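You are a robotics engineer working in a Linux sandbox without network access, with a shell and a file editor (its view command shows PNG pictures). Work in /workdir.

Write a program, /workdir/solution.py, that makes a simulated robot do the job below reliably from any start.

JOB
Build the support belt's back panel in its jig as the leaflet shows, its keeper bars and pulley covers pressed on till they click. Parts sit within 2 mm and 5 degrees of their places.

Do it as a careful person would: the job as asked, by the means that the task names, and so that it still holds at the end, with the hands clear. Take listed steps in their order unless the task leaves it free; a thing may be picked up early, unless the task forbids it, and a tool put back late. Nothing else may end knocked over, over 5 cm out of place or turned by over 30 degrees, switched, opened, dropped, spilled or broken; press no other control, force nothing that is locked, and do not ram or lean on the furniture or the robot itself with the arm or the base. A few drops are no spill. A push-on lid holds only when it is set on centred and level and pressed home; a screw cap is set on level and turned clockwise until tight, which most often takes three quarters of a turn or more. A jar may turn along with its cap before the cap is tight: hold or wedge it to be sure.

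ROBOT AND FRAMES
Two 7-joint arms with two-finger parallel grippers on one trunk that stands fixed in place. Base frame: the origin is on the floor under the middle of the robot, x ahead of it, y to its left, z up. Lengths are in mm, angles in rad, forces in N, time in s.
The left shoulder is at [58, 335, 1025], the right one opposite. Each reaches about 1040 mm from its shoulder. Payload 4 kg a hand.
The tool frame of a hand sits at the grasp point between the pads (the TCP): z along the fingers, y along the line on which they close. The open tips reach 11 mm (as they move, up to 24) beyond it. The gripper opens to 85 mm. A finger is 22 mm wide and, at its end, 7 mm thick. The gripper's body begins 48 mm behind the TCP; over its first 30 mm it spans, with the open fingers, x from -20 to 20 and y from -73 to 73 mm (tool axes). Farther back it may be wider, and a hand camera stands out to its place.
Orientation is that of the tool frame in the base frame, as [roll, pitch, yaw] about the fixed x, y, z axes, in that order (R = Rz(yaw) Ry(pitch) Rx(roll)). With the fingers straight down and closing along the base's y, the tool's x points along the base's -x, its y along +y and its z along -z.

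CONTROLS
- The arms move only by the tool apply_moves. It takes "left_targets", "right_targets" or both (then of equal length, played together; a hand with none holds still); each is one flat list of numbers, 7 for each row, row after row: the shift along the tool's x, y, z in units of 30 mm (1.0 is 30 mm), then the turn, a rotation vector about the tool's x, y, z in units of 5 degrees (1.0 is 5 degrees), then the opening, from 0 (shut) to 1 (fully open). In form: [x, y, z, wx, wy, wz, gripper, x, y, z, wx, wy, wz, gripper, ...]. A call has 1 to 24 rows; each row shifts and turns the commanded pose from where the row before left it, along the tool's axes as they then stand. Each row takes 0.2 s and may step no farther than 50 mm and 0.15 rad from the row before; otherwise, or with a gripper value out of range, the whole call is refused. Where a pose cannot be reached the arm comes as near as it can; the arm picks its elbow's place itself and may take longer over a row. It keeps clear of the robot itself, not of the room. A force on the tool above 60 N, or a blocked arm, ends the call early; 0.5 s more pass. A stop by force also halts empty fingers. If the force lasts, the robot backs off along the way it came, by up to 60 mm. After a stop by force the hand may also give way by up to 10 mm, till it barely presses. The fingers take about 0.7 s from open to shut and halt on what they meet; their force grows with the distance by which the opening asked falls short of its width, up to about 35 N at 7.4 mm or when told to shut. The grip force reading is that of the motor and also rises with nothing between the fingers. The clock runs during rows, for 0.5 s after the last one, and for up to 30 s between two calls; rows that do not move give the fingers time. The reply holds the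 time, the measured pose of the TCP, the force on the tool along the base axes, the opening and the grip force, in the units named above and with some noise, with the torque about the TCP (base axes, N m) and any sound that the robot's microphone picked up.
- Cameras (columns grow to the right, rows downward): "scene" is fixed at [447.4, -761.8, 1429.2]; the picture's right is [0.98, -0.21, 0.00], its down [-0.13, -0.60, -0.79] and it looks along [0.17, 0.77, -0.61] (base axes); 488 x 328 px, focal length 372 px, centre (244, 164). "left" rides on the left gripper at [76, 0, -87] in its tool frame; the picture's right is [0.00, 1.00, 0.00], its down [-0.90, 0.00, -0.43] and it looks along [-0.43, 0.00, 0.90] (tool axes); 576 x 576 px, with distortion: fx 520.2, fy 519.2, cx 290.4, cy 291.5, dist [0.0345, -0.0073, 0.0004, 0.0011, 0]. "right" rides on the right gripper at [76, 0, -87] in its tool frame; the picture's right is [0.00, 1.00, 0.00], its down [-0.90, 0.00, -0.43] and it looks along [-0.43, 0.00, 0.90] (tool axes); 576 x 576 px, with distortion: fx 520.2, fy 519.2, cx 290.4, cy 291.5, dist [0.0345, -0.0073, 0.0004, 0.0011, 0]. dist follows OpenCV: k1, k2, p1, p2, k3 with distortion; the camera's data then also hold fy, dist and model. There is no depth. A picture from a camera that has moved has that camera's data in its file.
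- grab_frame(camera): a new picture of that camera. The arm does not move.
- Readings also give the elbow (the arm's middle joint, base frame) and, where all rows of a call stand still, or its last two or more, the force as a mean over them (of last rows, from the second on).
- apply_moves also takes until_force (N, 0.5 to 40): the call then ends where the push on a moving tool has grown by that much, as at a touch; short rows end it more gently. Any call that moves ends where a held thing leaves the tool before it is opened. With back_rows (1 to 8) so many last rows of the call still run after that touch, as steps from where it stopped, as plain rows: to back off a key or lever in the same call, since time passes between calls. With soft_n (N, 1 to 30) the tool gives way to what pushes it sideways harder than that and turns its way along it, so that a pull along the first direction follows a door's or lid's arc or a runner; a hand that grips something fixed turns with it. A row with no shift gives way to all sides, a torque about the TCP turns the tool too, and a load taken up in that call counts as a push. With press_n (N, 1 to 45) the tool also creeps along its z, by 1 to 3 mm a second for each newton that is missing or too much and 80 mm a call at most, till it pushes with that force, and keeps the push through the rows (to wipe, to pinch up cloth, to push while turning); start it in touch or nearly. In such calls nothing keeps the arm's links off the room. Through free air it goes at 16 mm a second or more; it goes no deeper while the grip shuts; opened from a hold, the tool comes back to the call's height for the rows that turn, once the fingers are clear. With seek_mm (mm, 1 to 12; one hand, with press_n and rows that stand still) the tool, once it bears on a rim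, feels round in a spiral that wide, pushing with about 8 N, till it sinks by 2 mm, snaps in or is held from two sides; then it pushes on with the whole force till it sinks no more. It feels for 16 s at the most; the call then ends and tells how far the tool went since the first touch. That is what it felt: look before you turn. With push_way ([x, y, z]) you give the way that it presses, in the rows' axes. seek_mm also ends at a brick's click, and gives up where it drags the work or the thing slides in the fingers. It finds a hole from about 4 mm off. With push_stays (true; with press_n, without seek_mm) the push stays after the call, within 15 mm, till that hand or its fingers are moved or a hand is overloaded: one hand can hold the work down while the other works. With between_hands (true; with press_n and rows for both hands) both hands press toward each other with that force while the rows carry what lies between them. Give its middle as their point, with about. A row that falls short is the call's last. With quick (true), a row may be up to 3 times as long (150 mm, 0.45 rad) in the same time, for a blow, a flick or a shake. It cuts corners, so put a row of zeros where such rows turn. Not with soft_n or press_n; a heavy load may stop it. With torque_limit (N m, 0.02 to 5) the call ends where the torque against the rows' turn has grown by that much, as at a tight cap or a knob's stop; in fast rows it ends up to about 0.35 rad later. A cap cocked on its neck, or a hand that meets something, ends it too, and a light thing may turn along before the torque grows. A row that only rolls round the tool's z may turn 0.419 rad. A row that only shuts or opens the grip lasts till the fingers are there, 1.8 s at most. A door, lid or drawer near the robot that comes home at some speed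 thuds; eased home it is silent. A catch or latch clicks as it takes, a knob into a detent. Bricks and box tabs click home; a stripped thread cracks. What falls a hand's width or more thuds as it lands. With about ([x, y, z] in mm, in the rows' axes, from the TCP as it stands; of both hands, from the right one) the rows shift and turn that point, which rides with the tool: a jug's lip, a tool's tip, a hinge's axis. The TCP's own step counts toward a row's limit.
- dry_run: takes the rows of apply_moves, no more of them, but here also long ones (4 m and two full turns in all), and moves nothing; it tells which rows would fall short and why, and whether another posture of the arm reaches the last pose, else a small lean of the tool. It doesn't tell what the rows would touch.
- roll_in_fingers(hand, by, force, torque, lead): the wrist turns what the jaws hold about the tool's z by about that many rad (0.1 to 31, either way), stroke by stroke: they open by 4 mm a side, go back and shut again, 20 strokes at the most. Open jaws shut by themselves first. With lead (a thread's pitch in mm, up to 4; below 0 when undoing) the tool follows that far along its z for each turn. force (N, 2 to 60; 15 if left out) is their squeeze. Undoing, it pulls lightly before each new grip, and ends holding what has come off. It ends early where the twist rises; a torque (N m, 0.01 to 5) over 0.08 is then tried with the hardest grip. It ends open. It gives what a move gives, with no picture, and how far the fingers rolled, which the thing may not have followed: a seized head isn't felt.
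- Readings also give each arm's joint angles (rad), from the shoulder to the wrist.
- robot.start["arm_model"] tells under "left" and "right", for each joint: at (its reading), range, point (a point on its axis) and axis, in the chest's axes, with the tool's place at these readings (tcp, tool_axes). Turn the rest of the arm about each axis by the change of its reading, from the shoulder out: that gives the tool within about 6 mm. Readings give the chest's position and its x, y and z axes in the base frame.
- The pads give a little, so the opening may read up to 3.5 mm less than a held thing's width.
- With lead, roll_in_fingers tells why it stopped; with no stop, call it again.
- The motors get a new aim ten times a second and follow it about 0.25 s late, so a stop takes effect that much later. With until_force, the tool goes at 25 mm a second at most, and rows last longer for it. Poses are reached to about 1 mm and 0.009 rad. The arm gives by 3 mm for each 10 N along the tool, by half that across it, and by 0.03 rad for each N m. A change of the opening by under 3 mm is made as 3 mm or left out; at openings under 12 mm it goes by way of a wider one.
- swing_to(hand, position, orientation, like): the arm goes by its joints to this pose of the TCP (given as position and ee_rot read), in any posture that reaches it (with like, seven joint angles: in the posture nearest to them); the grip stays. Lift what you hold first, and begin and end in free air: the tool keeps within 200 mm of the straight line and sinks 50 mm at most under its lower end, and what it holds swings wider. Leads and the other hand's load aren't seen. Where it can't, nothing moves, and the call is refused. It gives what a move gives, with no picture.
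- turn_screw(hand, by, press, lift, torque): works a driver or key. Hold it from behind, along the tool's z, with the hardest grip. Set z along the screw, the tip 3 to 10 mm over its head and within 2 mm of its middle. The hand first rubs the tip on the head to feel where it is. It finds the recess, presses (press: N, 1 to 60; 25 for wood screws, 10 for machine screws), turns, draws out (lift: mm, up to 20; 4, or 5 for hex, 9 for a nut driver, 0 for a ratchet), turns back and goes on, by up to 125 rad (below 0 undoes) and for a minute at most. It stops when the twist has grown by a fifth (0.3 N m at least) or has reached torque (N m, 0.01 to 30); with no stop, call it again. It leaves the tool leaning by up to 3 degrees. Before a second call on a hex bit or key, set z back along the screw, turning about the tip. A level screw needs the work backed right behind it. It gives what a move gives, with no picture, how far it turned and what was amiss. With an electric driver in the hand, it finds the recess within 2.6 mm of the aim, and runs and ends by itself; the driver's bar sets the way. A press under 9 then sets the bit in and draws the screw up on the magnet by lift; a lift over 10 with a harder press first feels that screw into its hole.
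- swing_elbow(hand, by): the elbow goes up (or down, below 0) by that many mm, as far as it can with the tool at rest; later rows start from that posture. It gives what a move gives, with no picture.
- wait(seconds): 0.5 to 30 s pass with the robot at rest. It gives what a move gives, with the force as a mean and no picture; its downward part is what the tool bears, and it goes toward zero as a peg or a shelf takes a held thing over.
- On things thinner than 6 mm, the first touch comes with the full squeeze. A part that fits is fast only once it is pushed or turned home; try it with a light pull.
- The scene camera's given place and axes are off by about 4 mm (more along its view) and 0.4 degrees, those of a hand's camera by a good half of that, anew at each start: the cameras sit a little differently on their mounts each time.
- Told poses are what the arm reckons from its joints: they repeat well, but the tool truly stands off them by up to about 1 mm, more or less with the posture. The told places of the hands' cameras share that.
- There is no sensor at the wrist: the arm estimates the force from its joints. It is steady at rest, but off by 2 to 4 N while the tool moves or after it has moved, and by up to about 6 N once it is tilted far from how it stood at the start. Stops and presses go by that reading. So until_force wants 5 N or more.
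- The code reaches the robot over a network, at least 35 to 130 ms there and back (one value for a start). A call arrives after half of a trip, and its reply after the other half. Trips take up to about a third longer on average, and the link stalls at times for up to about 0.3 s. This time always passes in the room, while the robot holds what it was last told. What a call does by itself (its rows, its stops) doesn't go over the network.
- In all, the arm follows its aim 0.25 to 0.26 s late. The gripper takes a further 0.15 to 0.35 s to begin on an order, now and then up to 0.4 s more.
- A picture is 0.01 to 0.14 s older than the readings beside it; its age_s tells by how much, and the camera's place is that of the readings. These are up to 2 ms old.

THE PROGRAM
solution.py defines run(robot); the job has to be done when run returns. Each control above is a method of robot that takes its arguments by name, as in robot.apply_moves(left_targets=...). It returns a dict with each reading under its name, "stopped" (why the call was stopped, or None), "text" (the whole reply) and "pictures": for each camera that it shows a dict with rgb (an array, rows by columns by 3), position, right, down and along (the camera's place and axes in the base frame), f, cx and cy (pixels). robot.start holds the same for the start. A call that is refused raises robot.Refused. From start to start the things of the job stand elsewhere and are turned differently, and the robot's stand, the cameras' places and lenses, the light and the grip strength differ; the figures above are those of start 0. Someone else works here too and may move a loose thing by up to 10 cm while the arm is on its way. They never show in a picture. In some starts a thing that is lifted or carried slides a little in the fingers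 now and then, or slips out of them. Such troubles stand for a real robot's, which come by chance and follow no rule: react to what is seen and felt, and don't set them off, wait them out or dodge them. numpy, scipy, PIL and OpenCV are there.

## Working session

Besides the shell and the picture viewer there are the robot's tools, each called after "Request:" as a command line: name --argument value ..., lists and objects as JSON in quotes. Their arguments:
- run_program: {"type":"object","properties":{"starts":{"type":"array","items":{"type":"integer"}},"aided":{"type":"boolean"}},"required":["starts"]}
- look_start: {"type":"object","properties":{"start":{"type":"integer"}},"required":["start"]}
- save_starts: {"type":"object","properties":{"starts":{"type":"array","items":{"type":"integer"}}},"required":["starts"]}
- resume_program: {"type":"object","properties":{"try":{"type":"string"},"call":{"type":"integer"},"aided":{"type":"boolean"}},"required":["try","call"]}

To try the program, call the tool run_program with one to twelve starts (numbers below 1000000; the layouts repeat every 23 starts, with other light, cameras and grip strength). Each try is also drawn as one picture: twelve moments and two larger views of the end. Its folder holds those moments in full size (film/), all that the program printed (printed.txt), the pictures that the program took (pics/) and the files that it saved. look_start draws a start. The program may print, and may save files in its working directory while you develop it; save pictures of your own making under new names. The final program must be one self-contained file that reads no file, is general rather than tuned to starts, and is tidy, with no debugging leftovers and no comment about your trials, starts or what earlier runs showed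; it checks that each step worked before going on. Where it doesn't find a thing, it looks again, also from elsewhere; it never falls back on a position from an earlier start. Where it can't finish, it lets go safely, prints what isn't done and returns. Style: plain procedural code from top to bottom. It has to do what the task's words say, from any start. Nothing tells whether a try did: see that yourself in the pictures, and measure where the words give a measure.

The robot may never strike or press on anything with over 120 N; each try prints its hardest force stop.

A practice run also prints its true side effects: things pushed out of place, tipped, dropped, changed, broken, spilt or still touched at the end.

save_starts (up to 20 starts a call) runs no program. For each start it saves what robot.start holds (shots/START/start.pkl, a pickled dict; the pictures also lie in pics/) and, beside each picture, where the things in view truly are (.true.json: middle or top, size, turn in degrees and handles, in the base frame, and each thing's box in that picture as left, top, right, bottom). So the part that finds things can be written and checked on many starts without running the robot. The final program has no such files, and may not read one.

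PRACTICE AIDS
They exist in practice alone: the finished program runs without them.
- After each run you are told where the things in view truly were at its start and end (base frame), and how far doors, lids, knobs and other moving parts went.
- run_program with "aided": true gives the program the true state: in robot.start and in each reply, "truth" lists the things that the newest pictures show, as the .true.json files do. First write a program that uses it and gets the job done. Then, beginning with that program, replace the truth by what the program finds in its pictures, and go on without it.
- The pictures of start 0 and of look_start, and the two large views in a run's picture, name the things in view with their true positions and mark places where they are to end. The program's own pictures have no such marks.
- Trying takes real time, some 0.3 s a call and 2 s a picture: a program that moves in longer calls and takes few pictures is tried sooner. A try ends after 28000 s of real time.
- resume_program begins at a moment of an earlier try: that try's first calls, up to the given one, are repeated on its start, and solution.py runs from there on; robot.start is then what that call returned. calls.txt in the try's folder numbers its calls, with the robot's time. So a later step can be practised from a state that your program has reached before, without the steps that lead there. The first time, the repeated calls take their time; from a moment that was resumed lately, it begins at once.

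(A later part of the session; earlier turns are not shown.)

View /tmp/a.png

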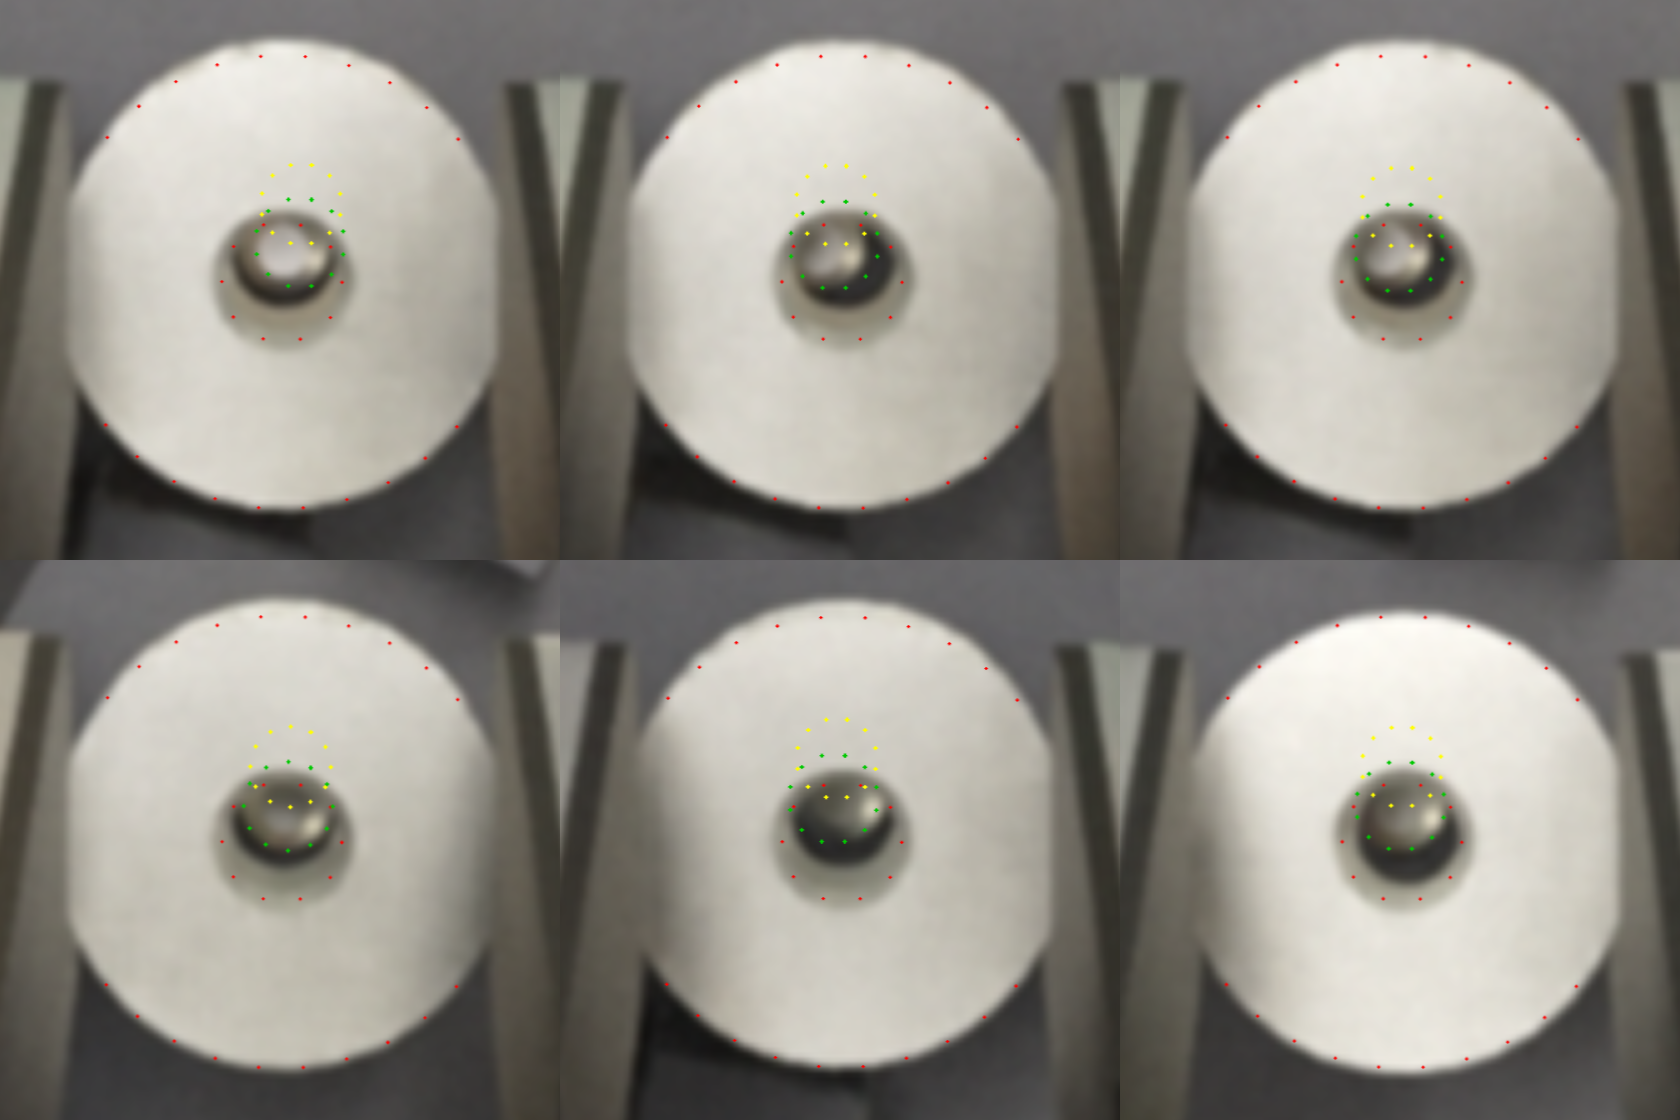

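```bash
cd /workdir && ls && cat build.sh lg.sh && wc -l src/*.py && cat src/a_core.py src/b_shapes.py
```

```text
__pycache__
build.sh
data
dev
lg.sh
pics
runs
shots
solution.py
src
start0
#!/bin/bash
cd /workdir
if [ "$1" = final ]; then cat src/*.py | grep -v '#DEV$' > solution.py; else cat src/*.py dev/tail.py > solution.py; fi
python -m py_compile solution.py && wc -l solution.py
#!/bin/bash
# lg.sh RUN : the short log
grep -v " survey \| move \| shell \| hover \| gripped \| touch " /workdir/runs/$1/log.txt | cut -c1-170
  230 src/a_core.py
  145 src/b_shapes.py
  208 src/c_vision.py
  205 src/d_find.py
  190 src/e_plan.py
  252 src/f_handle.py
   88 src/g_job.py
 1318 total
"""Builds the support belt's back panel in its jig: stays, keeper bars, pulleys, covers.

Lengths are in mm. Poses are 4x4 matrices in the base frame. A part's frame has its origin in the
middle of its underside, x along the part and z up. The jig's frame has its origin in the middle of
its underside, y along its long side and x away from the robot.
"""
import functools
import itertools

import cv2
import numpy as np
from scipy.spatial.transform import Rotation

# ---------------------------------------------------------------- the robot

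SHOULDER = {"left": np.array([60.0, 330.0, 1025.0]), "right": np.array([60.0, -330.0, 1025.0])}
SIDE = {"left": 1.0, "right": -1.0}
WRIST_TO_TCP = 309.5
REACH = 727.0                      # from the shoulder to the wrist
FULL_GAP = 85.2
PAD_HALF_WIDTH = 11.0
PAD_THICKNESS = 7.0
CAMERA_LEAN = 25.5                 # with the tool leaning by so much, its camera looks straight down
FINGERS_DOWN = np.diag([-1.0, 1.0, -1.0])
UP = np.array([0.0, 0.0, 1.0])

state = {}                         # what is known of the arms and of the bench


class Setback(Exception):
    """A step did not work out; it may be tried again."""


# ---------------------------------------------------------------- geometry

def pose(position=(0, 0, 0), rotation=None):
    matrix = np.eye(4)
    matrix[:3, 3] = position
    if rotation is not None:
        matrix[:3, :3] = rotation
    return matrix


def turn(axis, degrees):
    return Rotation.from_euler(axis, degrees, degrees=True).as_matrix()


def spin(vector):
    return cv2.Rodrigues(np.asarray(vector, float))[0]


def spin_vector(rotation):
    return Rotation.from_matrix(rotation).as_rotvec()


def inverse(frame):
    return pose(-frame[:3, :3].T @ frame[:3, 3], frame[:3, :3].T)


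def apply(frame, points):
    return np.asarray(points, float) @ frame[:3, :3].T + frame[:3, 3]


def shifted(frame, by):
    return pose(frame[:3, 3] + by, frame[:3, :3])


def unit(vectors):
    return vectors / np.maximum(np.linalg.norm(vectors, axis=-1, keepdims=True), 1e-9)


def bearing(vector):
    return np.degrees(np.arctan2(vector[1], vector[0]))


def wrapped(degrees, period=360.0):
    return (degrees + period / 2) % period - period / 2


def tilt(frame):
    return np.degrees(np.arccos(np.clip(frame[2, 2], -1, 1)))


def swing(start, end):
    """The shortest turn from one direction to another, as a rotation vector."""
    axis = np.cross(start, end)
    return unit(axis) * np.arctan2(np.linalg.norm(axis), start @ end)


def box_corners(x, y, z):
    return np.array([(a, b, c) for a in x for b in y for c in z], float)


def leaning(heading, lean, roll=0.0):
    """Tool axes with the camera toward `heading` and the fingers leaning that way, camera on top."""
    return turn("z", heading + 180) @ turn("y", lean) @ turn("x", roll) @ FINGERS_DOWN


def finger_length(gap):
    """How far the finger tips reach beyond the TCP; they swing on links of 57 mm."""
    return np.sqrt(57.0 ** 2 - (gap / 2 - 5.9) ** 2) - 32.8


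def wrist(tool):
    return tool[:3, 3] - WRIST_TO_TCP * tool[:3, 2]


def outward(hand, point):
    return bearing(point - SHOULDER[hand])


def swing_and_heading(hand, tool):
    """The tool's lean as a rotation vector, and its heading within the wrist's range."""
    lean = swing(-UP, tool[:3, 2])
    ahead = outward(hand, wrist(tool))
    return lean, ahead + wrapped(bearing(spin(-lean) @ tool[:3, 0]) - ahead)


def reachable(hand, tool, spare=0.0):
    distance = np.linalg.norm(wrist(tool) - SHOULDER[hand])
    twist = swing_and_heading(hand, tool)[1] - outward(hand, wrist(tool))
    return 300 < distance < REACH - spare and abs(twist) < 145


# ---------------------------------------------------------------- moving

def note(reply):
    """Keeps the readings of a reply, and whether a click was heard."""
    sounds = " ".join(line for line in reply.get("text", "").splitlines() if line.startswith("heard"))
    state["clicked"] |= "snap" in sounds or "click" in sounds
    state["clock"] = reply.get("clock")  #DEV
    if sounds: log("  ", sounds)  #DEV
    for hand in SIDE:
        arm = state[hand]
        axes = Rotation.from_euler("xyz", reply[hand + "_ee_rot"]).as_matrix()
        arm["tool"] = pose(reply[hand + "_position"], axes)
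        arm["gap"] = reply[hand + "_finger_gap"]
        arm["force"] = np.array(reply[hand + "_force"])
        arm["last_joint"] = np.degrees(reply[hand + "_joint angles"][6])


def wake(robot):
    state.clear()
    state.update(robot=robot, left={}, right={}, clicked=False, done=[])
    note(robot.start)
    for hand in SIDE:
        arm = state[hand]
        arm.update(aim=arm["tool"].copy(), opening=FULL_GAP, mount_error=np.eye(4), held=None, things=[])
        arm["mount"] = inverse(arm["tool"]) @ told_camera(robot.start["pictures"][hand])


def path_poses(hand, goals, step):
    """Poses along straight legs through the goals, turning the way that the wrist's range allows."""
    arm = state[hand]
    lean, heading = swing_and_heading(hand, arm["aim"])
    by_joint = outward(hand, wrist(arm["aim"])) - SIDE[hand] * arm["last_joint"]
    if abs(arm["last_joint"]) > 120:
        heading = by_joint + wrapped(heading - by_joint)
    start = np.r_[arm["aim"][:3, 3], lean, heading]
    poses = []
    for goal in goals:
        lean, heading = swing_and_heading(hand, goal)
        end = np.r_[goal[:3, 3], lean, heading]
        change = end - start
        angle = np.linalg.norm(change[3:6]) + abs(np.radians(change[6]))
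        count = int(np.ceil(max(np.linalg.norm(change[:3]) / step, angle / 0.14, 1)))
        for share in np.arange(1, count + 1) / count:
            now = start + change * share
            poses.append(pose(now[:3], spin(now[3:6]) @ leaning(now[6], 0)))
        start = end
    return poses


def move(hand, *goals, gap=None, step=40.0, rest=1, **options):
    """Moves the tool through the goals, or only its fingers; returns the reply."""
    arm = state[hand]
    if gap is not None:
        arm["opening"] = float(np.clip(gap, 0, FULL_GAP))
    poses = path_poses(hand, goals, step)
    poses += [poses[-1] if poses else arm["aim"]] * rest
    start = arm["aim"]
    for first in range(0, len(poses), 24):
        rows = []
        for target in poses[first:first + 24]:
            change = inverse(arm["aim"]) @ target
            rows += [*change[:3, 3] / 30, *np.degrees(spin_vector(change[:3, :3])) / 5, arm["opening"] / FULL_GAP]
            arm["aim"] = target
        reply = state["robot"].apply_moves(**{hand + "_targets": [float(v) for v in rows]}, **options)
        note(reply)
        if reply["stopped"]:
            break
    if reply["stopped"] or np.linalg.norm(arm["tool"][:3, 3] - arm["aim"][:3, 3]) > 2.5: log("  move", hand, arm["tool"][:3, 3], "off", arm["tool"][:3, 3] - arm["aim"][:3, 3], (reply["stopped"] or "")[:90])  #DEV
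    if reply["stopped"]:
        arm["aim"] = nearest_on_path([start] + poses, arm["tool"][:3, 3])
    follow_readings(hand, min(0.25 + np.linalg.norm(arm["aim"][:3, 3] - start[:3, 3]) / 150, 0.8))
    return reply


def nearest_on_path(poses, point):
    """Where the commanded pose lies after a stop: on the path, as far along as the tool came."""
    between = [shifted(start, (end - start)[:3, 3] * share) for start, end in zip(poses, poses[1:]) for share in np.linspace(0, 1, 21)]
    return min(between, key=lambda frame: np.linalg.norm(frame[:3, 3] - point))


def follow_readings(hand, share):
    """Draws the remembered commanded pose toward the measured one, which scatters about it."""
    arm = state[hand]
    shift = arm["tool"][:3, 3] - arm["aim"][:3, 3]
    twist = spin_vector(arm["tool"][:3, :3] @ arm["aim"][:3, :3].T)
    lost = np.linalg.norm(twist) > 0.03
    if lost or np.linalg.norm(shift) > 4:
        share = 1.0
    arm["aim"] = pose(arm["aim"][:3, 3] + share * shift, spin(twist * (1.0 if lost else 0.15)) @ arm["aim"][:3, :3])


def told_camera(picture):
    axes = np.stack([picture["right"], picture["down"], picture["along"]], axis=1)
    return pose(picture["position"], Rotation.from_matrix(axes).as_matrix())


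def viewpoint(hand, target, distance, heading=None, lean=CAMERA_LEAN):
    """The tool pose whose camera looks at the target; it leans further where that is out of reach."""
    mount = state[hand]["mount"]
    heading = outward(hand, target) if heading is None else heading
    for more in np.arange(0, 31, 3):
        axes = leaning(heading, lean + more)
        tool = pose(target - axes @ (mount[:3, 3] + distance * mount[:3, 2]), axes)
        if reachable(hand, tool):
            break
    return tool


# ---------------------------------------------------------------- the shapes of things
# A shape is a table of points on a thing's edges. Each row holds the point, the normals of the two
# faces that meet there, a mix of red, green and blue that is stronger on the thing than beside it,
# and the breadth of the second face. An edge whose second face has no breadth shows only from above.

AT, TOP, FLANK, TINT, WALL = slice(0, 3), slice(3, 6), slice(6, 9), slice(9, 12), 12
ANY = (0.0, 0.0, 0.0)
BRIGHT = (0.33, 0.34, 0.33)
DARK = (0.0, -1.0, 0.0)
WHITE = (0.4, -0.5, 0.9)
YELLOW = (0.4, 0.3, -0.7)
PURPLE = (0.4, -0.8, 0.4)
TEAL = (-0.8, 0.4, 0.4)
GREEN = (-0.8, 0.6, 0.0)
PALE_GREEN = (-0.9, 0.5, 0.4)
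STRIP = 1.6                        # the thickness of a stay


def edge(start, end, top, flank, tint, wall, spacing=4.0):
    start, end = np.array(start, float), np.array(end, float)
    count = max(int(round(np.linalg.norm(end - start) / spacing)), 1)
    shares = (np.arange(count) + 0.5) / count
    return np.array([[*start + share * (end - start), *top, *flank, *tint, wall] for share in shares])


def rim(corners, height, tint, wall=0.0, spacing=4.0):
    """The edges along a line of corners that runs anticlockwise round a level face."""
    rows = []
    for (ax, ay), (bx, by) in zip(corners, corners[1:]):
        flank = unit(np.array([by - ay, ax - bx, 0.0]))
        rows.append(edge((ax, ay, height), (bx, by, height), UP, flank, tint, wall, spacing))
        if wall:
            rows.append(edge((ax, ay, height - wall), (bx, by, height - wall), -UP, flank, tint, wall, spacing))
    return np.vstack(rows)


def rectangle(x0, x1, y0, y1):
    return [(x0, y0), (x1, y0), (x1, y1), (x0, y1), (x0, y0)]


def circle(x, y, radius, count):
    """Corners whose chords touch the circle; a count below zero makes it a hole."""
    angles = np.sign(count) * np.linspace(0, 2 * np.pi, abs(count) + 1)
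    radius /= np.cos(np.pi / count)
    return list(zip(x + radius * np.cos(angles), y + radius * np.sin(angles)))


def mirrored(rows, *axes):
    for axis in axes:
        twin = rows.copy()
        twin[:, [axis, axis + 3, axis + 6]] *= -1
        rows = np.vstack([rows, twin])
    return rows


def plate_with_holes(length, width, height, tint, pitch, bore):
    body = rim(rectangle(-length / 2, length / 2, -width / 2, width / 2), height, tint, height, 3.0)
    return np.vstack([body, mirrored(rim(circle(pitch, 0, bore / 2, -12), height, tint), 0)])


def arch(x):
    """The height of a stay's upper face at a place along it."""
    return np.interp(np.abs(x), (0, 8, 16, 24, 32, 40, 48, 57), (14.5, 14, 12.5, 10.4, 8.1, 6.1, 4.7, 3.8))


def stay_shape(width, tint):
    half, tip = width / 2 - 0.4, width / 2 + 0.05
    rows = [rim([(57.5, -tip), (75.2, -tip), (75.2, tip), (57.5, tip)], 3.1, tint, 3.1, 2.5)]
    for x in np.arange(0, 56, 4.0):
        start, end = np.array([x, half, arch(x)]), np.array([x + 4, half, arch(x + 4)])
        top = unit(np.cross(end - start, (0, 1, 0)))
        upper = edge(start, end, top, (0, 1, 0), ANY, STRIP)
        lower = edge(start - STRIP * top, end - STRIP * top, -top, (0, 1, 0), ANY, STRIP)
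        rows.append(mirrored(np.vstack([upper, lower]), 1))
    return mirrored(np.vstack(rows), 0)


def pulley_shape():
    return np.vstack([rim(circle(0, 0, 12.1, 32), 9.0, WHITE, 9.0), rim(circle(0, 0, 3.2, -10), 9.0, WHITE)])


def shell_shape():
    outline = rim([(85.3, 0), (85.3, 36)], 13.4, DARK), rim([(82.85, 93.4), (52.3, 132.35)], 13.7, DARK)
    slit = rim([(0, 131.7), (24, 131.7)], 14.4, BRIGHT), rim([(24, 128.7), (0, 128.7)], 14.4, BRIGHT)
    blocks = [rim(corners, 18.1, BRIGHT, spacing=3.0) for corners in (
        [(75, 9.05), (60.7, 9.05), (60.7, 0)],
        [(75, 46.5), (60.7, 46.5), (60.7, 29.05), (75, 29.05)],
        [(75, 81.6), (60.7, 81.6), (60.7, 61.6), (75, 61.6)])]
    return mirrored(np.vstack([*outline, *slit, *blocks]), 0, 1)


def jig_shape():
    plate = rim([(105, 0), (105, 152)], 9.3, GREEN, spacing=6.0), rim([(102, 154.9), (0, 154.9)], 9.4, GREEN, spacing=6.0)
    stops = (rim(rectangle(86, 97.7, 40.3, 79.8), 16.2, WHITE),
             rim([(0, 136.1), (29.7, 136.1), (29.7, 147.9), (0, 147.9)], 16.0, WHITE))
    return np.vstack([mirrored(np.vstack([*plate, *stops]), 0, 1), shell_shape()])


def board_shape(length, width):
    return rim(rectangle(-length / 2, length / 2, -width / 2, width / 2), 8.0, PALE_GREEN, 8.0, 8.0)


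SIZE = {"wide stay": (150, 18, 15), "narrow stay": (150, 13, 15), "keeper bar": (164, 18, 9),
        "pulley": (24, 24, 9), "cover": (80, 32, 8), "stay board": (300, 230, 8), "pulley board": (280, 200, 8),
        "jig": (210, 310, 10)}
SHAPE = {"wide stay": stay_shape(18, WHITE), "narrow stay": stay_shape(13, YELLOW),
         "keeper bar": plate_with_holes(164, 18, 9, PURPLE, 73, 6.9), "pulley": pulley_shape(),
         "cover": plate_with_holes(80, 32, 8, TEAL, 22, 5.8), "stay board": board_shape(300, 230),
         "pulley board": board_shape(280, 200), "jig": jig_shape(), "shell": shell_shape()}


def bodies_of(kind):
    """A thing as a few convex bodies, for keeping the fingers off it."""
    length, width, height = SIZE[kind]
    sides = (-width / 2, width / 2)
    if kind == "pulley":
        return [np.array([(x, y, z) for x, y in circle(0, 0, 12, 12) for z in (0, height)])]
    if kind in STAYS:
        cuts = (-75, -52, -38, -24, 24, 38, 52, 75)
        return [box_corners((a, b), sides, (0, arch(np.clip(0, a, b)) + 0.5)) for a, b in zip(cuts, cuts[1:])]
    bodies = [box_corners((-length / 2, length / 2), sides, (0, height))]
    if kind == "jig":
        quarter = [((0, 86), (0, 136), 14), ((61, 79), (0, 82), 18), ((66, 72), (70, 76), 26), ((19, 25), (105, 111), 31),
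                   ((0, 4), (101, 115), 24), ((86, 98), (40, 80), 16), ((0, 30), (136, 148), 16)]
        bodies += [box_corners(x, y, (0, top)) * (a, b, 1) for x, y, top in quarter for a in (1, -1) for b in (1, -1)]
    return bodies


# ---------------------------------------------------------------- the job

STAYS = ("wide stay", "narrow stay")
BOARD = {"left": "stay board", "right": "pulley board"}
KINDS = {"left": ("wide stay", "narrow stay", "keeper bar"), "right": ("pulley", "cover")}
CLICKS = ("keeper bar", "cover")
# The height in the jig at which a part first meets its slot, posts or pins.
ENTRY = {"wide stay": 18.0, "narrow stay": 18.0, "keeper bar": 26.0, "pulley": 31.0, "cover": 31.0}
# The leaflet's steps in their order: what goes where in the jig's frame.
STEPS = [("wide stay", pose((0, -19, 14))), ("wide stay", pose((0, 19, 14))),
         ("narrow stay", pose((0, -54, 14))), ("narrow stay", pose((0, 54, 14))),
         ("keeper bar", pose((69, 0, 18), turn("z", 90))), ("keeper bar", pose((-69, 0, 18), turn("z", 90))),
         ("pulley", pose((22, 108, 15))), ("pulley", pose((-22, 108, 15))),
         ("pulley", pose((22, -108, 15))), ("pulley", pose((-22, -108, 15))),
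         ("cover", pose((0, 108, 24.5))), ("cover", pose((0, -108, 24.5)))]
```

```bash
cd /workdir && cat src/c_vision.py src/d_find.py
```

```text
# ---------------------------------------------------------------- seeing

def camera(view):
    return view["told"] @ state[view["hand"]]["mount_error"]


def project(view, points):
    """Where points of the base frame show in a view, in pixels."""
    local = apply(inverse(camera(view)), points)
    depth = np.maximum(local[..., 2], 5.0)
    x, y = np.clip(local[..., 0] / depth, -1.5, 1.5), np.clip(local[..., 1] / depth, -1.5, 1.5)
    k1, k2, p1, p2, k3 = view["dist"]
    r2 = x * x + y * y
    gain = 1 + r2 * (k1 + r2 * (k2 + r2 * k3))
    bent = x * gain + 2 * p1 * x * y + p2 * (r2 + 2 * x * x), y * gain + p1 * (r2 + 2 * y * y) + 2 * p2 * x * y
    return np.stack(bent, axis=-1) * view["focal"] + view["centre"]


def lookup(image, pixels, outside=None):
    pixels = np.asarray(pixels, np.float32)
    border = cv2.BORDER_REPLICATE if outside is None else cv2.BORDER_CONSTANT
    return cv2.remap(image, pixels[..., 0], pixels[..., 1], cv2.INTER_LINEAR, borderMode=border, borderValue=outside or 0)


def blot(view, mask, corners):
    """Clears the mask where a convex body shows."""
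    hull = cv2.convexHull(np.round(project(view, corners)).astype(np.int32))
    cv2.fillConvexPoly(mask, hull, 0)


def finger_bodies(gap):
    """Corners of the pads and their links in the tool frame, as convex bodies."""
    tip, half = finger_length(gap), gap / 2
    pad = box_corners((-11, 11), (half, half + PAD_THICKNESS), (tip - 37.5, tip))
    back = np.vstack([box_corners((-8, 8), (half + 4, half + 14), (tip - 8,)),
                      box_corners((-14, 14), (half + 4, half + 22), (tip - 45,))])
    link = np.vstack([box_corners((-19, 19), (half - 1, half + 24), (tip - 42,)),
                      box_corners((-19, 19), (4, 68), (-62,))])
    return [body * (1, sign, 1) for body in (pad, back, link) for sign in (1, -1)]


def make_view(hand, picture):
    tool = state[hand]["tool"]
    view = {"hand": hand, "tool": tool, "told": tool @ state[hand]["mount"],
            "focal": np.array([picture["f"], picture.get("fy", picture["f"])]),
            "centre": np.array([picture["cx"], picture["cy"]]), "dist": picture.get("dist", np.zeros(5)),
            "image": cv2.GaussianBlur(picture["rgb"].astype(np.float32), (0, 0), 0.8)}
    clear = np.ones(picture["rgb"].shape[:2], np.uint8)
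    for body in finger_bodies(state[hand]["gap"]):
        blot(view, clear, apply(view["tool"], body))
    view["clear"] = cv2.erode(clear, np.ones((11, 11), np.uint8), borderValue=0)
    return view


def look(hand):
    return make_view(hand, state["robot"].grab_frame(camera=hand)["pictures"][hand])


def shown_edges(view, shape, frame):
    """The edge points that face a view: their rows of the shape, their pixels, normals and tints."""
    sight = apply(inverse(frame), camera(view)[:3, 3]) - shape[:, AT]
    scale = view["focal"][0] / np.sum(sight * sight, axis=1)
    top_pixels = np.sum(sight * shape[:, TOP], axis=1) * scale * 20.0
    wall_pixels = np.sum(sight * shape[:, FLANK], axis=1) * scale * shape[:, WALL]
    pixels = project(view, apply(frame, shape[:, AT]))
    along = project(view, apply(frame, shape[:, AT] + 0.5 * np.cross(shape[:, TOP], shape[:, FLANK]))) - pixels
    away = np.where((top_pixels > 4)[:, None], shape[:, FLANK], shape[:, TOP])
    normals = unit(along[:, ::-1] * (1, -1))
    normals *= np.sign(np.sum((project(view, apply(frame, shape[:, AT] + 0.5 * away)) - pixels) * normals, axis=1))[:, None]
    tints = np.where((np.minimum(top_pixels, wall_pixels) > 6)[:, None], 0.0, shape[:, TINT])
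    shown = (np.maximum(top_pixels, wall_pixels) > 4) & (lookup(view["clear"], pixels[None], outside=0)[0] > 0)
    return shape[shown], pixels[shown], normals[shown], tints[shown]


def edge_offsets(view, pixels, normals, tints, reach):
    """How far along its normal each edge shows in the picture, and how plainly, from 0 to 1."""
    steps = np.arange(-reach - 1.5, reach + 1.6, 0.5)
    lines = pixels[:, None] + normals[:, None] * steps[:, None]
    aside = normals[:, None, ::-1] * (1, -1)
    colours = sum(lookup(view["image"], lines + aside * by) for by in (-1.5, 0, 1.5)) / 3
    fall = colours[:, :-2] - colours[:, 2:]
    slope = np.where(tints.any(axis=1)[:, None], np.einsum("nsc,nc->ns", fall, tints), np.linalg.norm(fall, axis=2) * 0.5)
    before, middle, after = slope[:, :-2], slope[:, 1:-1], slope[:, 2:]
    peak = np.where((middle >= before) & (middle > after), np.maximum(middle, 0), 0)
    rows, best = np.arange(len(pixels)), np.argmax(np.sqrt(peak) * np.exp(-(steps[2:-2] / reach) ** 2), axis=1)
    bend = np.minimum(before - 2 * middle + after, -1e-6)[rows, best]
    offsets = steps[2:-2][best] + 0.25 * np.clip((before - after)[rows, best] / bend, -1, 1)
    return offsets, peak[rows, best] ** 2 / (peak[rows, best] ** 2 + 3.0 ** 2)


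def pixel_rates(view, frame, points, pixels, normals):
    """How the edges move along their normals as the thing, and as the camera, shifts and turns."""
    places = apply(frame, points)
    rates = np.stack([np.sum((project(view, places + 0.01 * axis) - pixels) * normals, axis=1) / 0.01
                      for axis in np.eye(3)], axis=1)
    on_thing, on_camera = rates @ frame[:3, :3], rates @ camera(view)[:3, :3]
    seen = apply(inverse(camera(view)), places)
    return np.hstack([on_thing, np.cross(points, on_thing)]), -np.hstack([on_camera, np.cross(seen, on_camera)])


def twist_of(frame):
    return np.r_[frame[:3, 3], spin_vector(frame[:3, :3])]


def firmness(spread):
    """Weights for shifts and turns that are expected within so many mm and degrees."""
    return 1 / np.r_[spread[:3], np.radians(spread[3:])] ** 2


def fit(shape, guess, views, spread, reaches=(9, 6, 4, 2.5, 2), calibrate=False):
    """Lays a shape's edges onto the views; returns its pose and the share of its edges that show.

    `spread` tells how far off the guess may be. Each view may be a little off its told place, and
    with `calibrate` the camera's seat on the hand is found as well.
    """
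    frame, arm = guess.copy(), state[views[0]["hand"]]
    views = [dict(view) for view in views]
    told = [view["told"] for view in views]
    mount = firmness((2.5, 2.5, 6, 0.4, 0.4, 0.4) if calibrate else (1e-4,) * 6)
    jitter = firmness((0.25, 0.25, 0.25, 0.03, 0.03, 0.03) if len(views) > 1 else (1e-4,) * 6)
    prior = np.concatenate([firmness(spread), mount, *[jitter] * len(views)])
    support = 0.0
    for reach in reaches:
        blocks, offsets, plainness = [], [], []
        for index, view in enumerate(views):
            rows, pixels, normals, tints = shown_edges(view, shape, frame)
            if len(rows):
                block = np.zeros((len(rows), len(prior)))
                block[:, :6], block[:, 6:12] = pixel_rates(view, frame, rows[:, AT], pixels, normals)
                block[:, 12 + 6 * index:18 + 6 * index] = block[:, 6:12]
                found = edge_offsets(view, pixels, normals, tints, reach)
                blocks.append(block), offsets.append(found[0]), plainness.append(found[1])
        if sum(map(len, blocks)) < 15:
            return frame, 0.0
        rates, offsets, plainness = np.vstack(blocks), np.concatenate(offsets), np.concatenate(plainness)
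        drift = np.concatenate([twist_of(inverse(guess) @ frame), twist_of(arm["mount_error"]) * calibrate,
                                *[twist_of(inverse(start) @ view["told"]) for start, view in zip(told, views)]])
        change = np.zeros(len(prior))
        for leeway in reach * np.array([1.0, 0.6, 0.4, 0.3, 0.3]):
            weights = plainness / (1 + ((offsets - rates @ change) / leeway) ** 2) ** 2 / (0.4 * reach) ** 2
            change = np.linalg.solve((rates.T * weights) @ rates + np.diag(prior), rates.T @ (weights * offsets) - prior * drift)
        nudges = [pose(part[:3], spin(part[3:])) for part in change.reshape(-1, 6)]
        frame = frame @ nudges[0]
        if calibrate:
            arm["mount_error"] = arm["mount_error"] @ nudges[1]
        for view, nudge in zip(views, nudges[2:]):
            view["told"] = view["told"] @ nudge
        support = np.mean(plainness * np.exp(-((offsets - rates @ change) / 1.2) ** 2))
    return frame, support


def edge_strengths(view, grid, height, tint, cell):
    """For 24 directions, how plainly an edge shows near each point of a level grid, from 0 to 255."""
    pixels = project(view, np.dstack([*grid, np.full(grid[0].shape, height)]))
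    blur = 0.5 * cell * view["focal"][0] / (camera(view)[2, 3] - height)
    level = lookup(cv2.GaussianBlur(view["image"], (0, 0), blur), pixels)
    level = (level @ np.array(tint, np.float32))[..., None] if any(tint) else level * np.float32(0.5)
    fall_x, fall_y = (-slope for slope in np.gradient(level, axis=(0, 1)))
    total = np.sum(fall_x ** 2 + fall_y ** 2, axis=2) + 3.5 ** 2
    hidden = lookup(view["clear"], pixels, outside=0) == 0
    strengths = []
    for angle in np.radians(np.arange(0, 360, 15)):
        fall = fall_x * np.float32(np.cos(angle)) + fall_y * np.float32(np.sin(angle))
        share = np.sum((np.maximum(fall, 0) if any(tint) else fall) ** 2, axis=2) / total
        strength = cv2.dilate((255 * share ** 2).astype(np.uint8), np.ones((2, 2), np.uint8))
        strengths.append(np.where(hidden, np.uint8(60), strength))
    return strengths


def propose(view, shape, resting, count, headings=(-90, 90), near=None, within=330.0):
    """The likeliest poses of a shape that lies on a level face as `resting` does, best first."""
    points = apply(resting, shape[:, AT])
    top, flank = shape[:, TOP] @ resting[:3, :3].T, shape[:, FLANK] @ resting[:3, :3].T
    upper = np.flatnonzero(np.maximum(top[:, 2], flank[:, 2]) > 0.7)
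    upper = upper[np.linspace(0, len(upper) - 1, min(len(upper), 90)).astype(int)]
    normals = np.where((top[:, 2] > 0.7)[:, None], flank, top)[upper]
    points, tints = points[upper], [tuple(tint) for tint in shape[upper, TINT]]
    radius = np.linalg.norm(points[:, :2], axis=1).max()
    cell = max(radius / 55, 1.0)
    if near is None:
        eye = camera(view)
        near = eye[:3, 3] + eye[:3, 2] * (resting[2, 3] - eye[2, 3]) / eye[2, 2]
    inner, border = int(within / cell), int(radius / cell) + 2
    steps = np.arange(-inner - border, inner + border + 1) * cell
    grid = np.meshgrid(near[0] + steps, near[1] + steps, indexing="ij")
    lowest = points[:, 2].min()
    layers = [(lowest + 4 * round((z - lowest) / 4), tint) for z, tint in zip(points[:, 2], tints)]
    strengths = {layer: edge_strengths(view, grid, *layer, cell) for layer in set(layers)}
    size = 2 * inner + 1
    best, best_heading = np.zeros((size, size), np.uint16), np.zeros((size, size))
    for heading in np.arange(*headings, np.degrees(1.6 * cell / radius)):
        rotation = turn("z", heading)
        corners = np.round(points @ rotation.T / cell).astype(int) + border
        directions = np.round(bearing((normals @ rotation.T).T) / 15).astype(int) % 24
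        score = np.zeros((size, size), np.uint16)
        for (i, j, _), direction, layer in zip(corners, directions, layers):
            score += strengths[layer][direction][i:i + size, j:j + size]
        best_heading[score > best] = heading
        best = np.maximum(best, score)
    found = []
    for _ in range(count):
        i, j = np.unravel_index(np.argmax(best), best.shape)
        place = near[0] + (i - inner) * cell, near[1] + (j - inner) * cell, 0
        found.append((pose(place, turn("z", best_heading[i, j])) @ resting, best[i, j] / 255 / len(points)))
        cv2.ellipse(best, (int(j), int(i)), (int(0.6 * radius / cell) + 6, int(10 / cell) + 2), 90 - best_heading[i, j], 0, 360, 0, -1)
    return found


# ---------------------------------------------------------------- finding things

LEVEL = 0.01                       # a spread in degrees that keeps a fit level
BENCH_MIDDLE = np.array([720.0, 0.0, 740.0])       # where the search for the jig begins


def upright(frame):
    """The same level pose, with x pointing away from the robot."""
    return pose(frame[:3, 3], turn("z", wrapped(bearing(frame[:3, 0]), 180)))


def middle(kind, frame):
    return apply(frame, (0, 0, SIZE[kind][2] / 2))


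def blot_held(view):
    """Hides what the hand holds from the search for other things."""
    held = state[view["hand"]]["held"]
    view = dict(view, clear=view["clear"].copy())
    if held:
        length, width, height = SIZE[held["kind"]]
        corners = box_corners((-length / 2 - 3, length / 2 + 3), (-width / 2 - 2, width / 2 + 2), (0, height))
        blot(view, view["clear"], apply(view["tool"] @ held["pose"], corners))
    return view


def find_jig(hand, around, heights):
    """Searches the bench for the jig from above, from one place after another."""
    for aside in ((0, 0), (-80, 160), (-80, -160), (60, 0), (-80, 320 * SIDE[hand])):
        move(hand, viewpoint(hand, around + (*aside, 0), 450))
        view = blot_held(look(hand))
        found = [propose(view, SHAPE["jig"], pose((0, 0, height)), 1)[0] for height in heights]
        guess, score = max(found, key=lambda entry: entry[1])
        jig, support = fit(SHAPE["jig"], guess, [view], (10, 10, 20, LEVEL, LEVEL, 3))
        if score > 0.5 and support > 0.5:
            return upright(jig), view
    raise Setback("the jig was not found")


def shell_in(views, spread=2.0):
    """The pose of the shell, which has play in the jig, or None if it is not where it was."""
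    arm = state[views[0]["hand"]]
    views = [blot_held(view) for view in views]
    for view in views:
        for kind, seat in state["done"]:
            for body in bodies_of(kind):
                blot(view, view["clear"], apply(arm["jig"] @ seat, body * (1.02, 1.15, 1)))
    guess = upright(pose((*arm["jig"][:2, 3], arm["table"]), arm["jig"][:3, :3]))
    jig, support = fit(SHAPE["jig"], guess, views, (spread, spread, 0.6, 0.1, 0.1, spread / 2), (6 * spread, 4 * spread, 5, 3))
    shell, shell_support = fit(SHAPE["shell"], jig, views, (1, 1, 0.5, 0.1, 0.1, 0.5), (5, 3, 2.5, 2))
    if max(support, shell_support) < 0.5:
        return None
    arm["jig"] = shell
    return shell


def refind_jig(hand):
    arm = state[hand]
    arm["jig"] = find_jig(hand, arm["jig"][:3, 3], [arm["table"]])[0]
    arm["jig"][2, 3] = arm["table"]


def coloured_right(kind, view, frame):
    """Whether a part's upper face has the colour of its kind; a stay's is told by its tips."""
    length, width, _ = SIZE[kind]
    spots = [(a * length * (0.44 if kind in STAYS else 0.3), b * width * 0.15, 3 if kind in STAYS else 8.5)
             for a in (-1.08, -0.92, 0.92, 1.08) for b in (-1, 1)]
    if tilt(frame) > 60:
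        spots = [(x, np.sign(frame[2, 1]) * width / 2, z / 2) for x, _, z in spots]
    pixels = project(view, apply(frame, spots))[None]
    colours = lookup(view["image"], pixels)[0][lookup(view["clear"], pixels, outside=0)[0] > 0]
    if not len(colours):
        return False
    colour = np.median(colours, axis=0)
    hue = colour / max(colour.mean(), 1)
    if kind in ("wide stay", "pulley"):
        return np.ptp(hue) < 0.3 and colour.mean() > 100
    return hue @ {"narrow stay": YELLOW, "keeper bar": PURPLE, "cover": TEAL}[kind] > (0.12 if kind == "keeper bar" else 0.22)


def lying(kind, level, on_side):
    """How a part rests on a level, and the headings that look different."""
    _, width, height = SIZE[kind]
    if on_side:
        return pose((0, height / 2, level + width / 2), turn("x", 90)), (0, 360)
    return pose((0, 0, level)), (0, 1) if kind == "pulley" else (-90, 90)


def shape_of(kind, frame):
    """The edges by which a part is seen: of one that lies on its side, those of the upper side."""
    if tilt(frame) < 60:
        return SHAPE[kind]
    rows = SHAPE[kind][SHAPE[kind][:, FLANK] @ frame[2, :3] > 0.7]
    return np.column_stack([rows[:, AT], rows[:, FLANK], rows[:, TOP], rows[:, TINT], np.zeros(len(rows))])


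def is_mounted(hand, kind, frame):
    for done_kind, seat in state["done"]:
        offset = apply(inverse(state[hand]["jig"] @ seat), middle(kind, frame))
        if (done_kind == kind or kind in STAYS and done_kind in STAYS) and np.hypot(offset[0] / 4, offset[1]) < 9:
            return True
    return False


def survey(hand, target):
    """Looks down on the bench and notes the board and the loose parts there; returns those that show."""
    arm = state[hand]
    move(hand, viewpoint(hand, target, 520, 0), gap=FULL_GAP)
    view = look(hand)
    found = []
    for kind in KINDS[hand]:
        for on_side in (False, True) if kind != "pulley" else (False,):
            resting, headings = lying(kind, arm["table"] + (4 if on_side else 8), on_side)
            for guess, score in propose(view, SHAPE[kind], resting, 8 if kind == "pulley" else 5, headings):
                frame, support = fit(shape_of(kind, guess), guess, [view], (3, 3, 2, 3, 1, 3), (4, 3, 2))
                if score > 0.55 and coloured_right(kind, view, frame) and not is_mounted(hand, kind, frame):
                    found.append({"kind": kind, "pose": frame, "score": (score + support) / 2 - 0.1 * on_side})
    things = []
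    for thing in sorted(found, key=lambda entry: -entry["score"]):
        if thing["score"] > 0.5 and not any(overlap(thing, other) for other in things):
            things.append(thing)
    guess, score = propose(view, SHAPE[BOARD[hand]], pose((0, 0, arm["table"])), 1, near=target, within=150)[0]
    if score > 0.6 and np.linalg.norm((guess - arm["jig"])[:2, 3]) > 190:
        arm["board"] = fit(SHAPE[BOARD[hand]], guess, [view], (5, 5, 0.3, LEVEL, LEVEL, 2))[0]
    unseen = [thing for thing in arm["things"] if not any(overlap(thing, other) for other in things)
              and not lookup(view["clear"], project(view, apply(thing["pose"], SHAPE[thing["kind"]][:, AT]))[None], 0).all()]
    arm["things"] = things + unseen
    return things


def overlap(thing, other):
    """Whether two sightings lie along each other so closely that they are of one thing."""
    length, width, _ = SIZE[other["kind"]]
    offset = middle(thing["kind"], thing["pose"]) - middle(other["kind"], other["pose"])
    along, across, _ = np.abs(offset @ turn("z", bearing(other["pose"][:3, 0])))
    parallel = other["kind"] == "pulley" or abs(thing["pose"][:3, 0] @ other["pose"][:3, 0]) > 0.9
    return parallel and along < 0.7 * length and across < width / 2 + 7


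def two_views(hand, kind, frame):
    """Two close views of a part, from either side of it."""
    target = middle(kind, frame)
    across = bearing(frame[:3, 0]) if kind != "pulley" else outward(hand, target)
    views = []
    for sign in (1, -1):
        aside = sign * 40 * turn("z", across)[:, 1]
        move(hand, viewpoint(hand, target + aside, 200 + SIZE[kind][0] / 4), gap=FULL_GAP)
        views.append(look(hand))
    return views


def measure(views, kind, rough, within=14.0):
    """The exact pose of a part that is roughly known, tilted or not, and how well it fits."""
    length, _, height = SIZE[kind]
    on_side = tilt(rough) > 60
    table, near = state[views[0]["hand"]]["table"], middle(kind, rough)
    heading = bearing(rough[:3, 0]) + 180 * (on_side and rough[2, 1] < 0)
    found = []
    for level in table + np.array([0, 8, 16, 26]):
        resting, headings = lying(kind, level, on_side)
        headings = headings if kind == "pulley" else (heading - 9, heading + 9)
        found += propose(views[0], SHAPE[kind], resting, 1, headings, near, within)
    pitch = np.degrees(np.arcsin(min(13 / length, 0.55)))
    tilts = [(0, 0)] + [(roll, slope) for roll in (0, 32, -32) for slope in (0, pitch, -pitch) if roll or slope]
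    centre = pose((0, 0, height / 2))
    fits = []
    for rank, (guess, _) in enumerate(sorted(found, key=lambda entry: -entry[1])):
        for angles in tilts if rank < 2 and not on_side else tilts[:1]:
            start = guess @ centre @ pose(rotation=turn("xy", angles)) @ inverse(centre)
            fits.append(fit(shape_of(kind, start), start, views, (4, 4, 5, 2 if on_side else 15, 15, 5)))
            if fits[-1][1] > 0.82:
                return fits[-1]
    return max(fits, key=lambda entry: entry[1])


def settled(hand, kind, frame):
    """A part that is seen to lie flat on the table or on a board lies exactly so."""
    length, _, height = SIZE[kind]
    for level in state[hand]["table"] + np.array([0.0, 8.0]):
        if tilt(frame) < 4 and abs(frame[2, 0]) * length < 2 and abs(frame[2, 3] - level) < 3:
            return pose((*apply(frame, (0, 0, height))[:2], level), turn("z", bearing(frame[:3, 0])))
    return frame


def inspect(hand, part):
    """Measures a part and its neighbours from close by; tells whether it really is there."""
    arm = state[hand]
    views = two_views(hand, part["kind"], part["pose"])
    frame, support = measure(views, part["kind"], part["pose"])
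    if support < 0.58 or not -4 < middle(part["kind"], frame)[2] - arm["table"] < 50:
        return False
    part["pose"] = settled(hand, part["kind"], frame)
    for thing in arm["things"]:
        reach = 60 + (SIZE[thing["kind"]][0] + SIZE[part["kind"]][0]) / 4
        if thing is not part and np.linalg.norm((thing["pose"] - frame)[:2, 3]) < reach:
            better, support = measure(views, thing["kind"], thing["pose"], 8.0)
            if support > 0.65:
                thing["pose"] = better
    if "board" in arm:
        board, support = fit(SHAPE[BOARD[hand]], arm["board"], views, (1.5, 1.5, 0.3, LEVEL, LEVEL, 0.5), (6, 4, 3))
        if support > 0.6:
            arm["board"] = board
    return coloured_right(part["kind"], views[0], frame) or coloured_right(part["kind"], views[1], frame)
```

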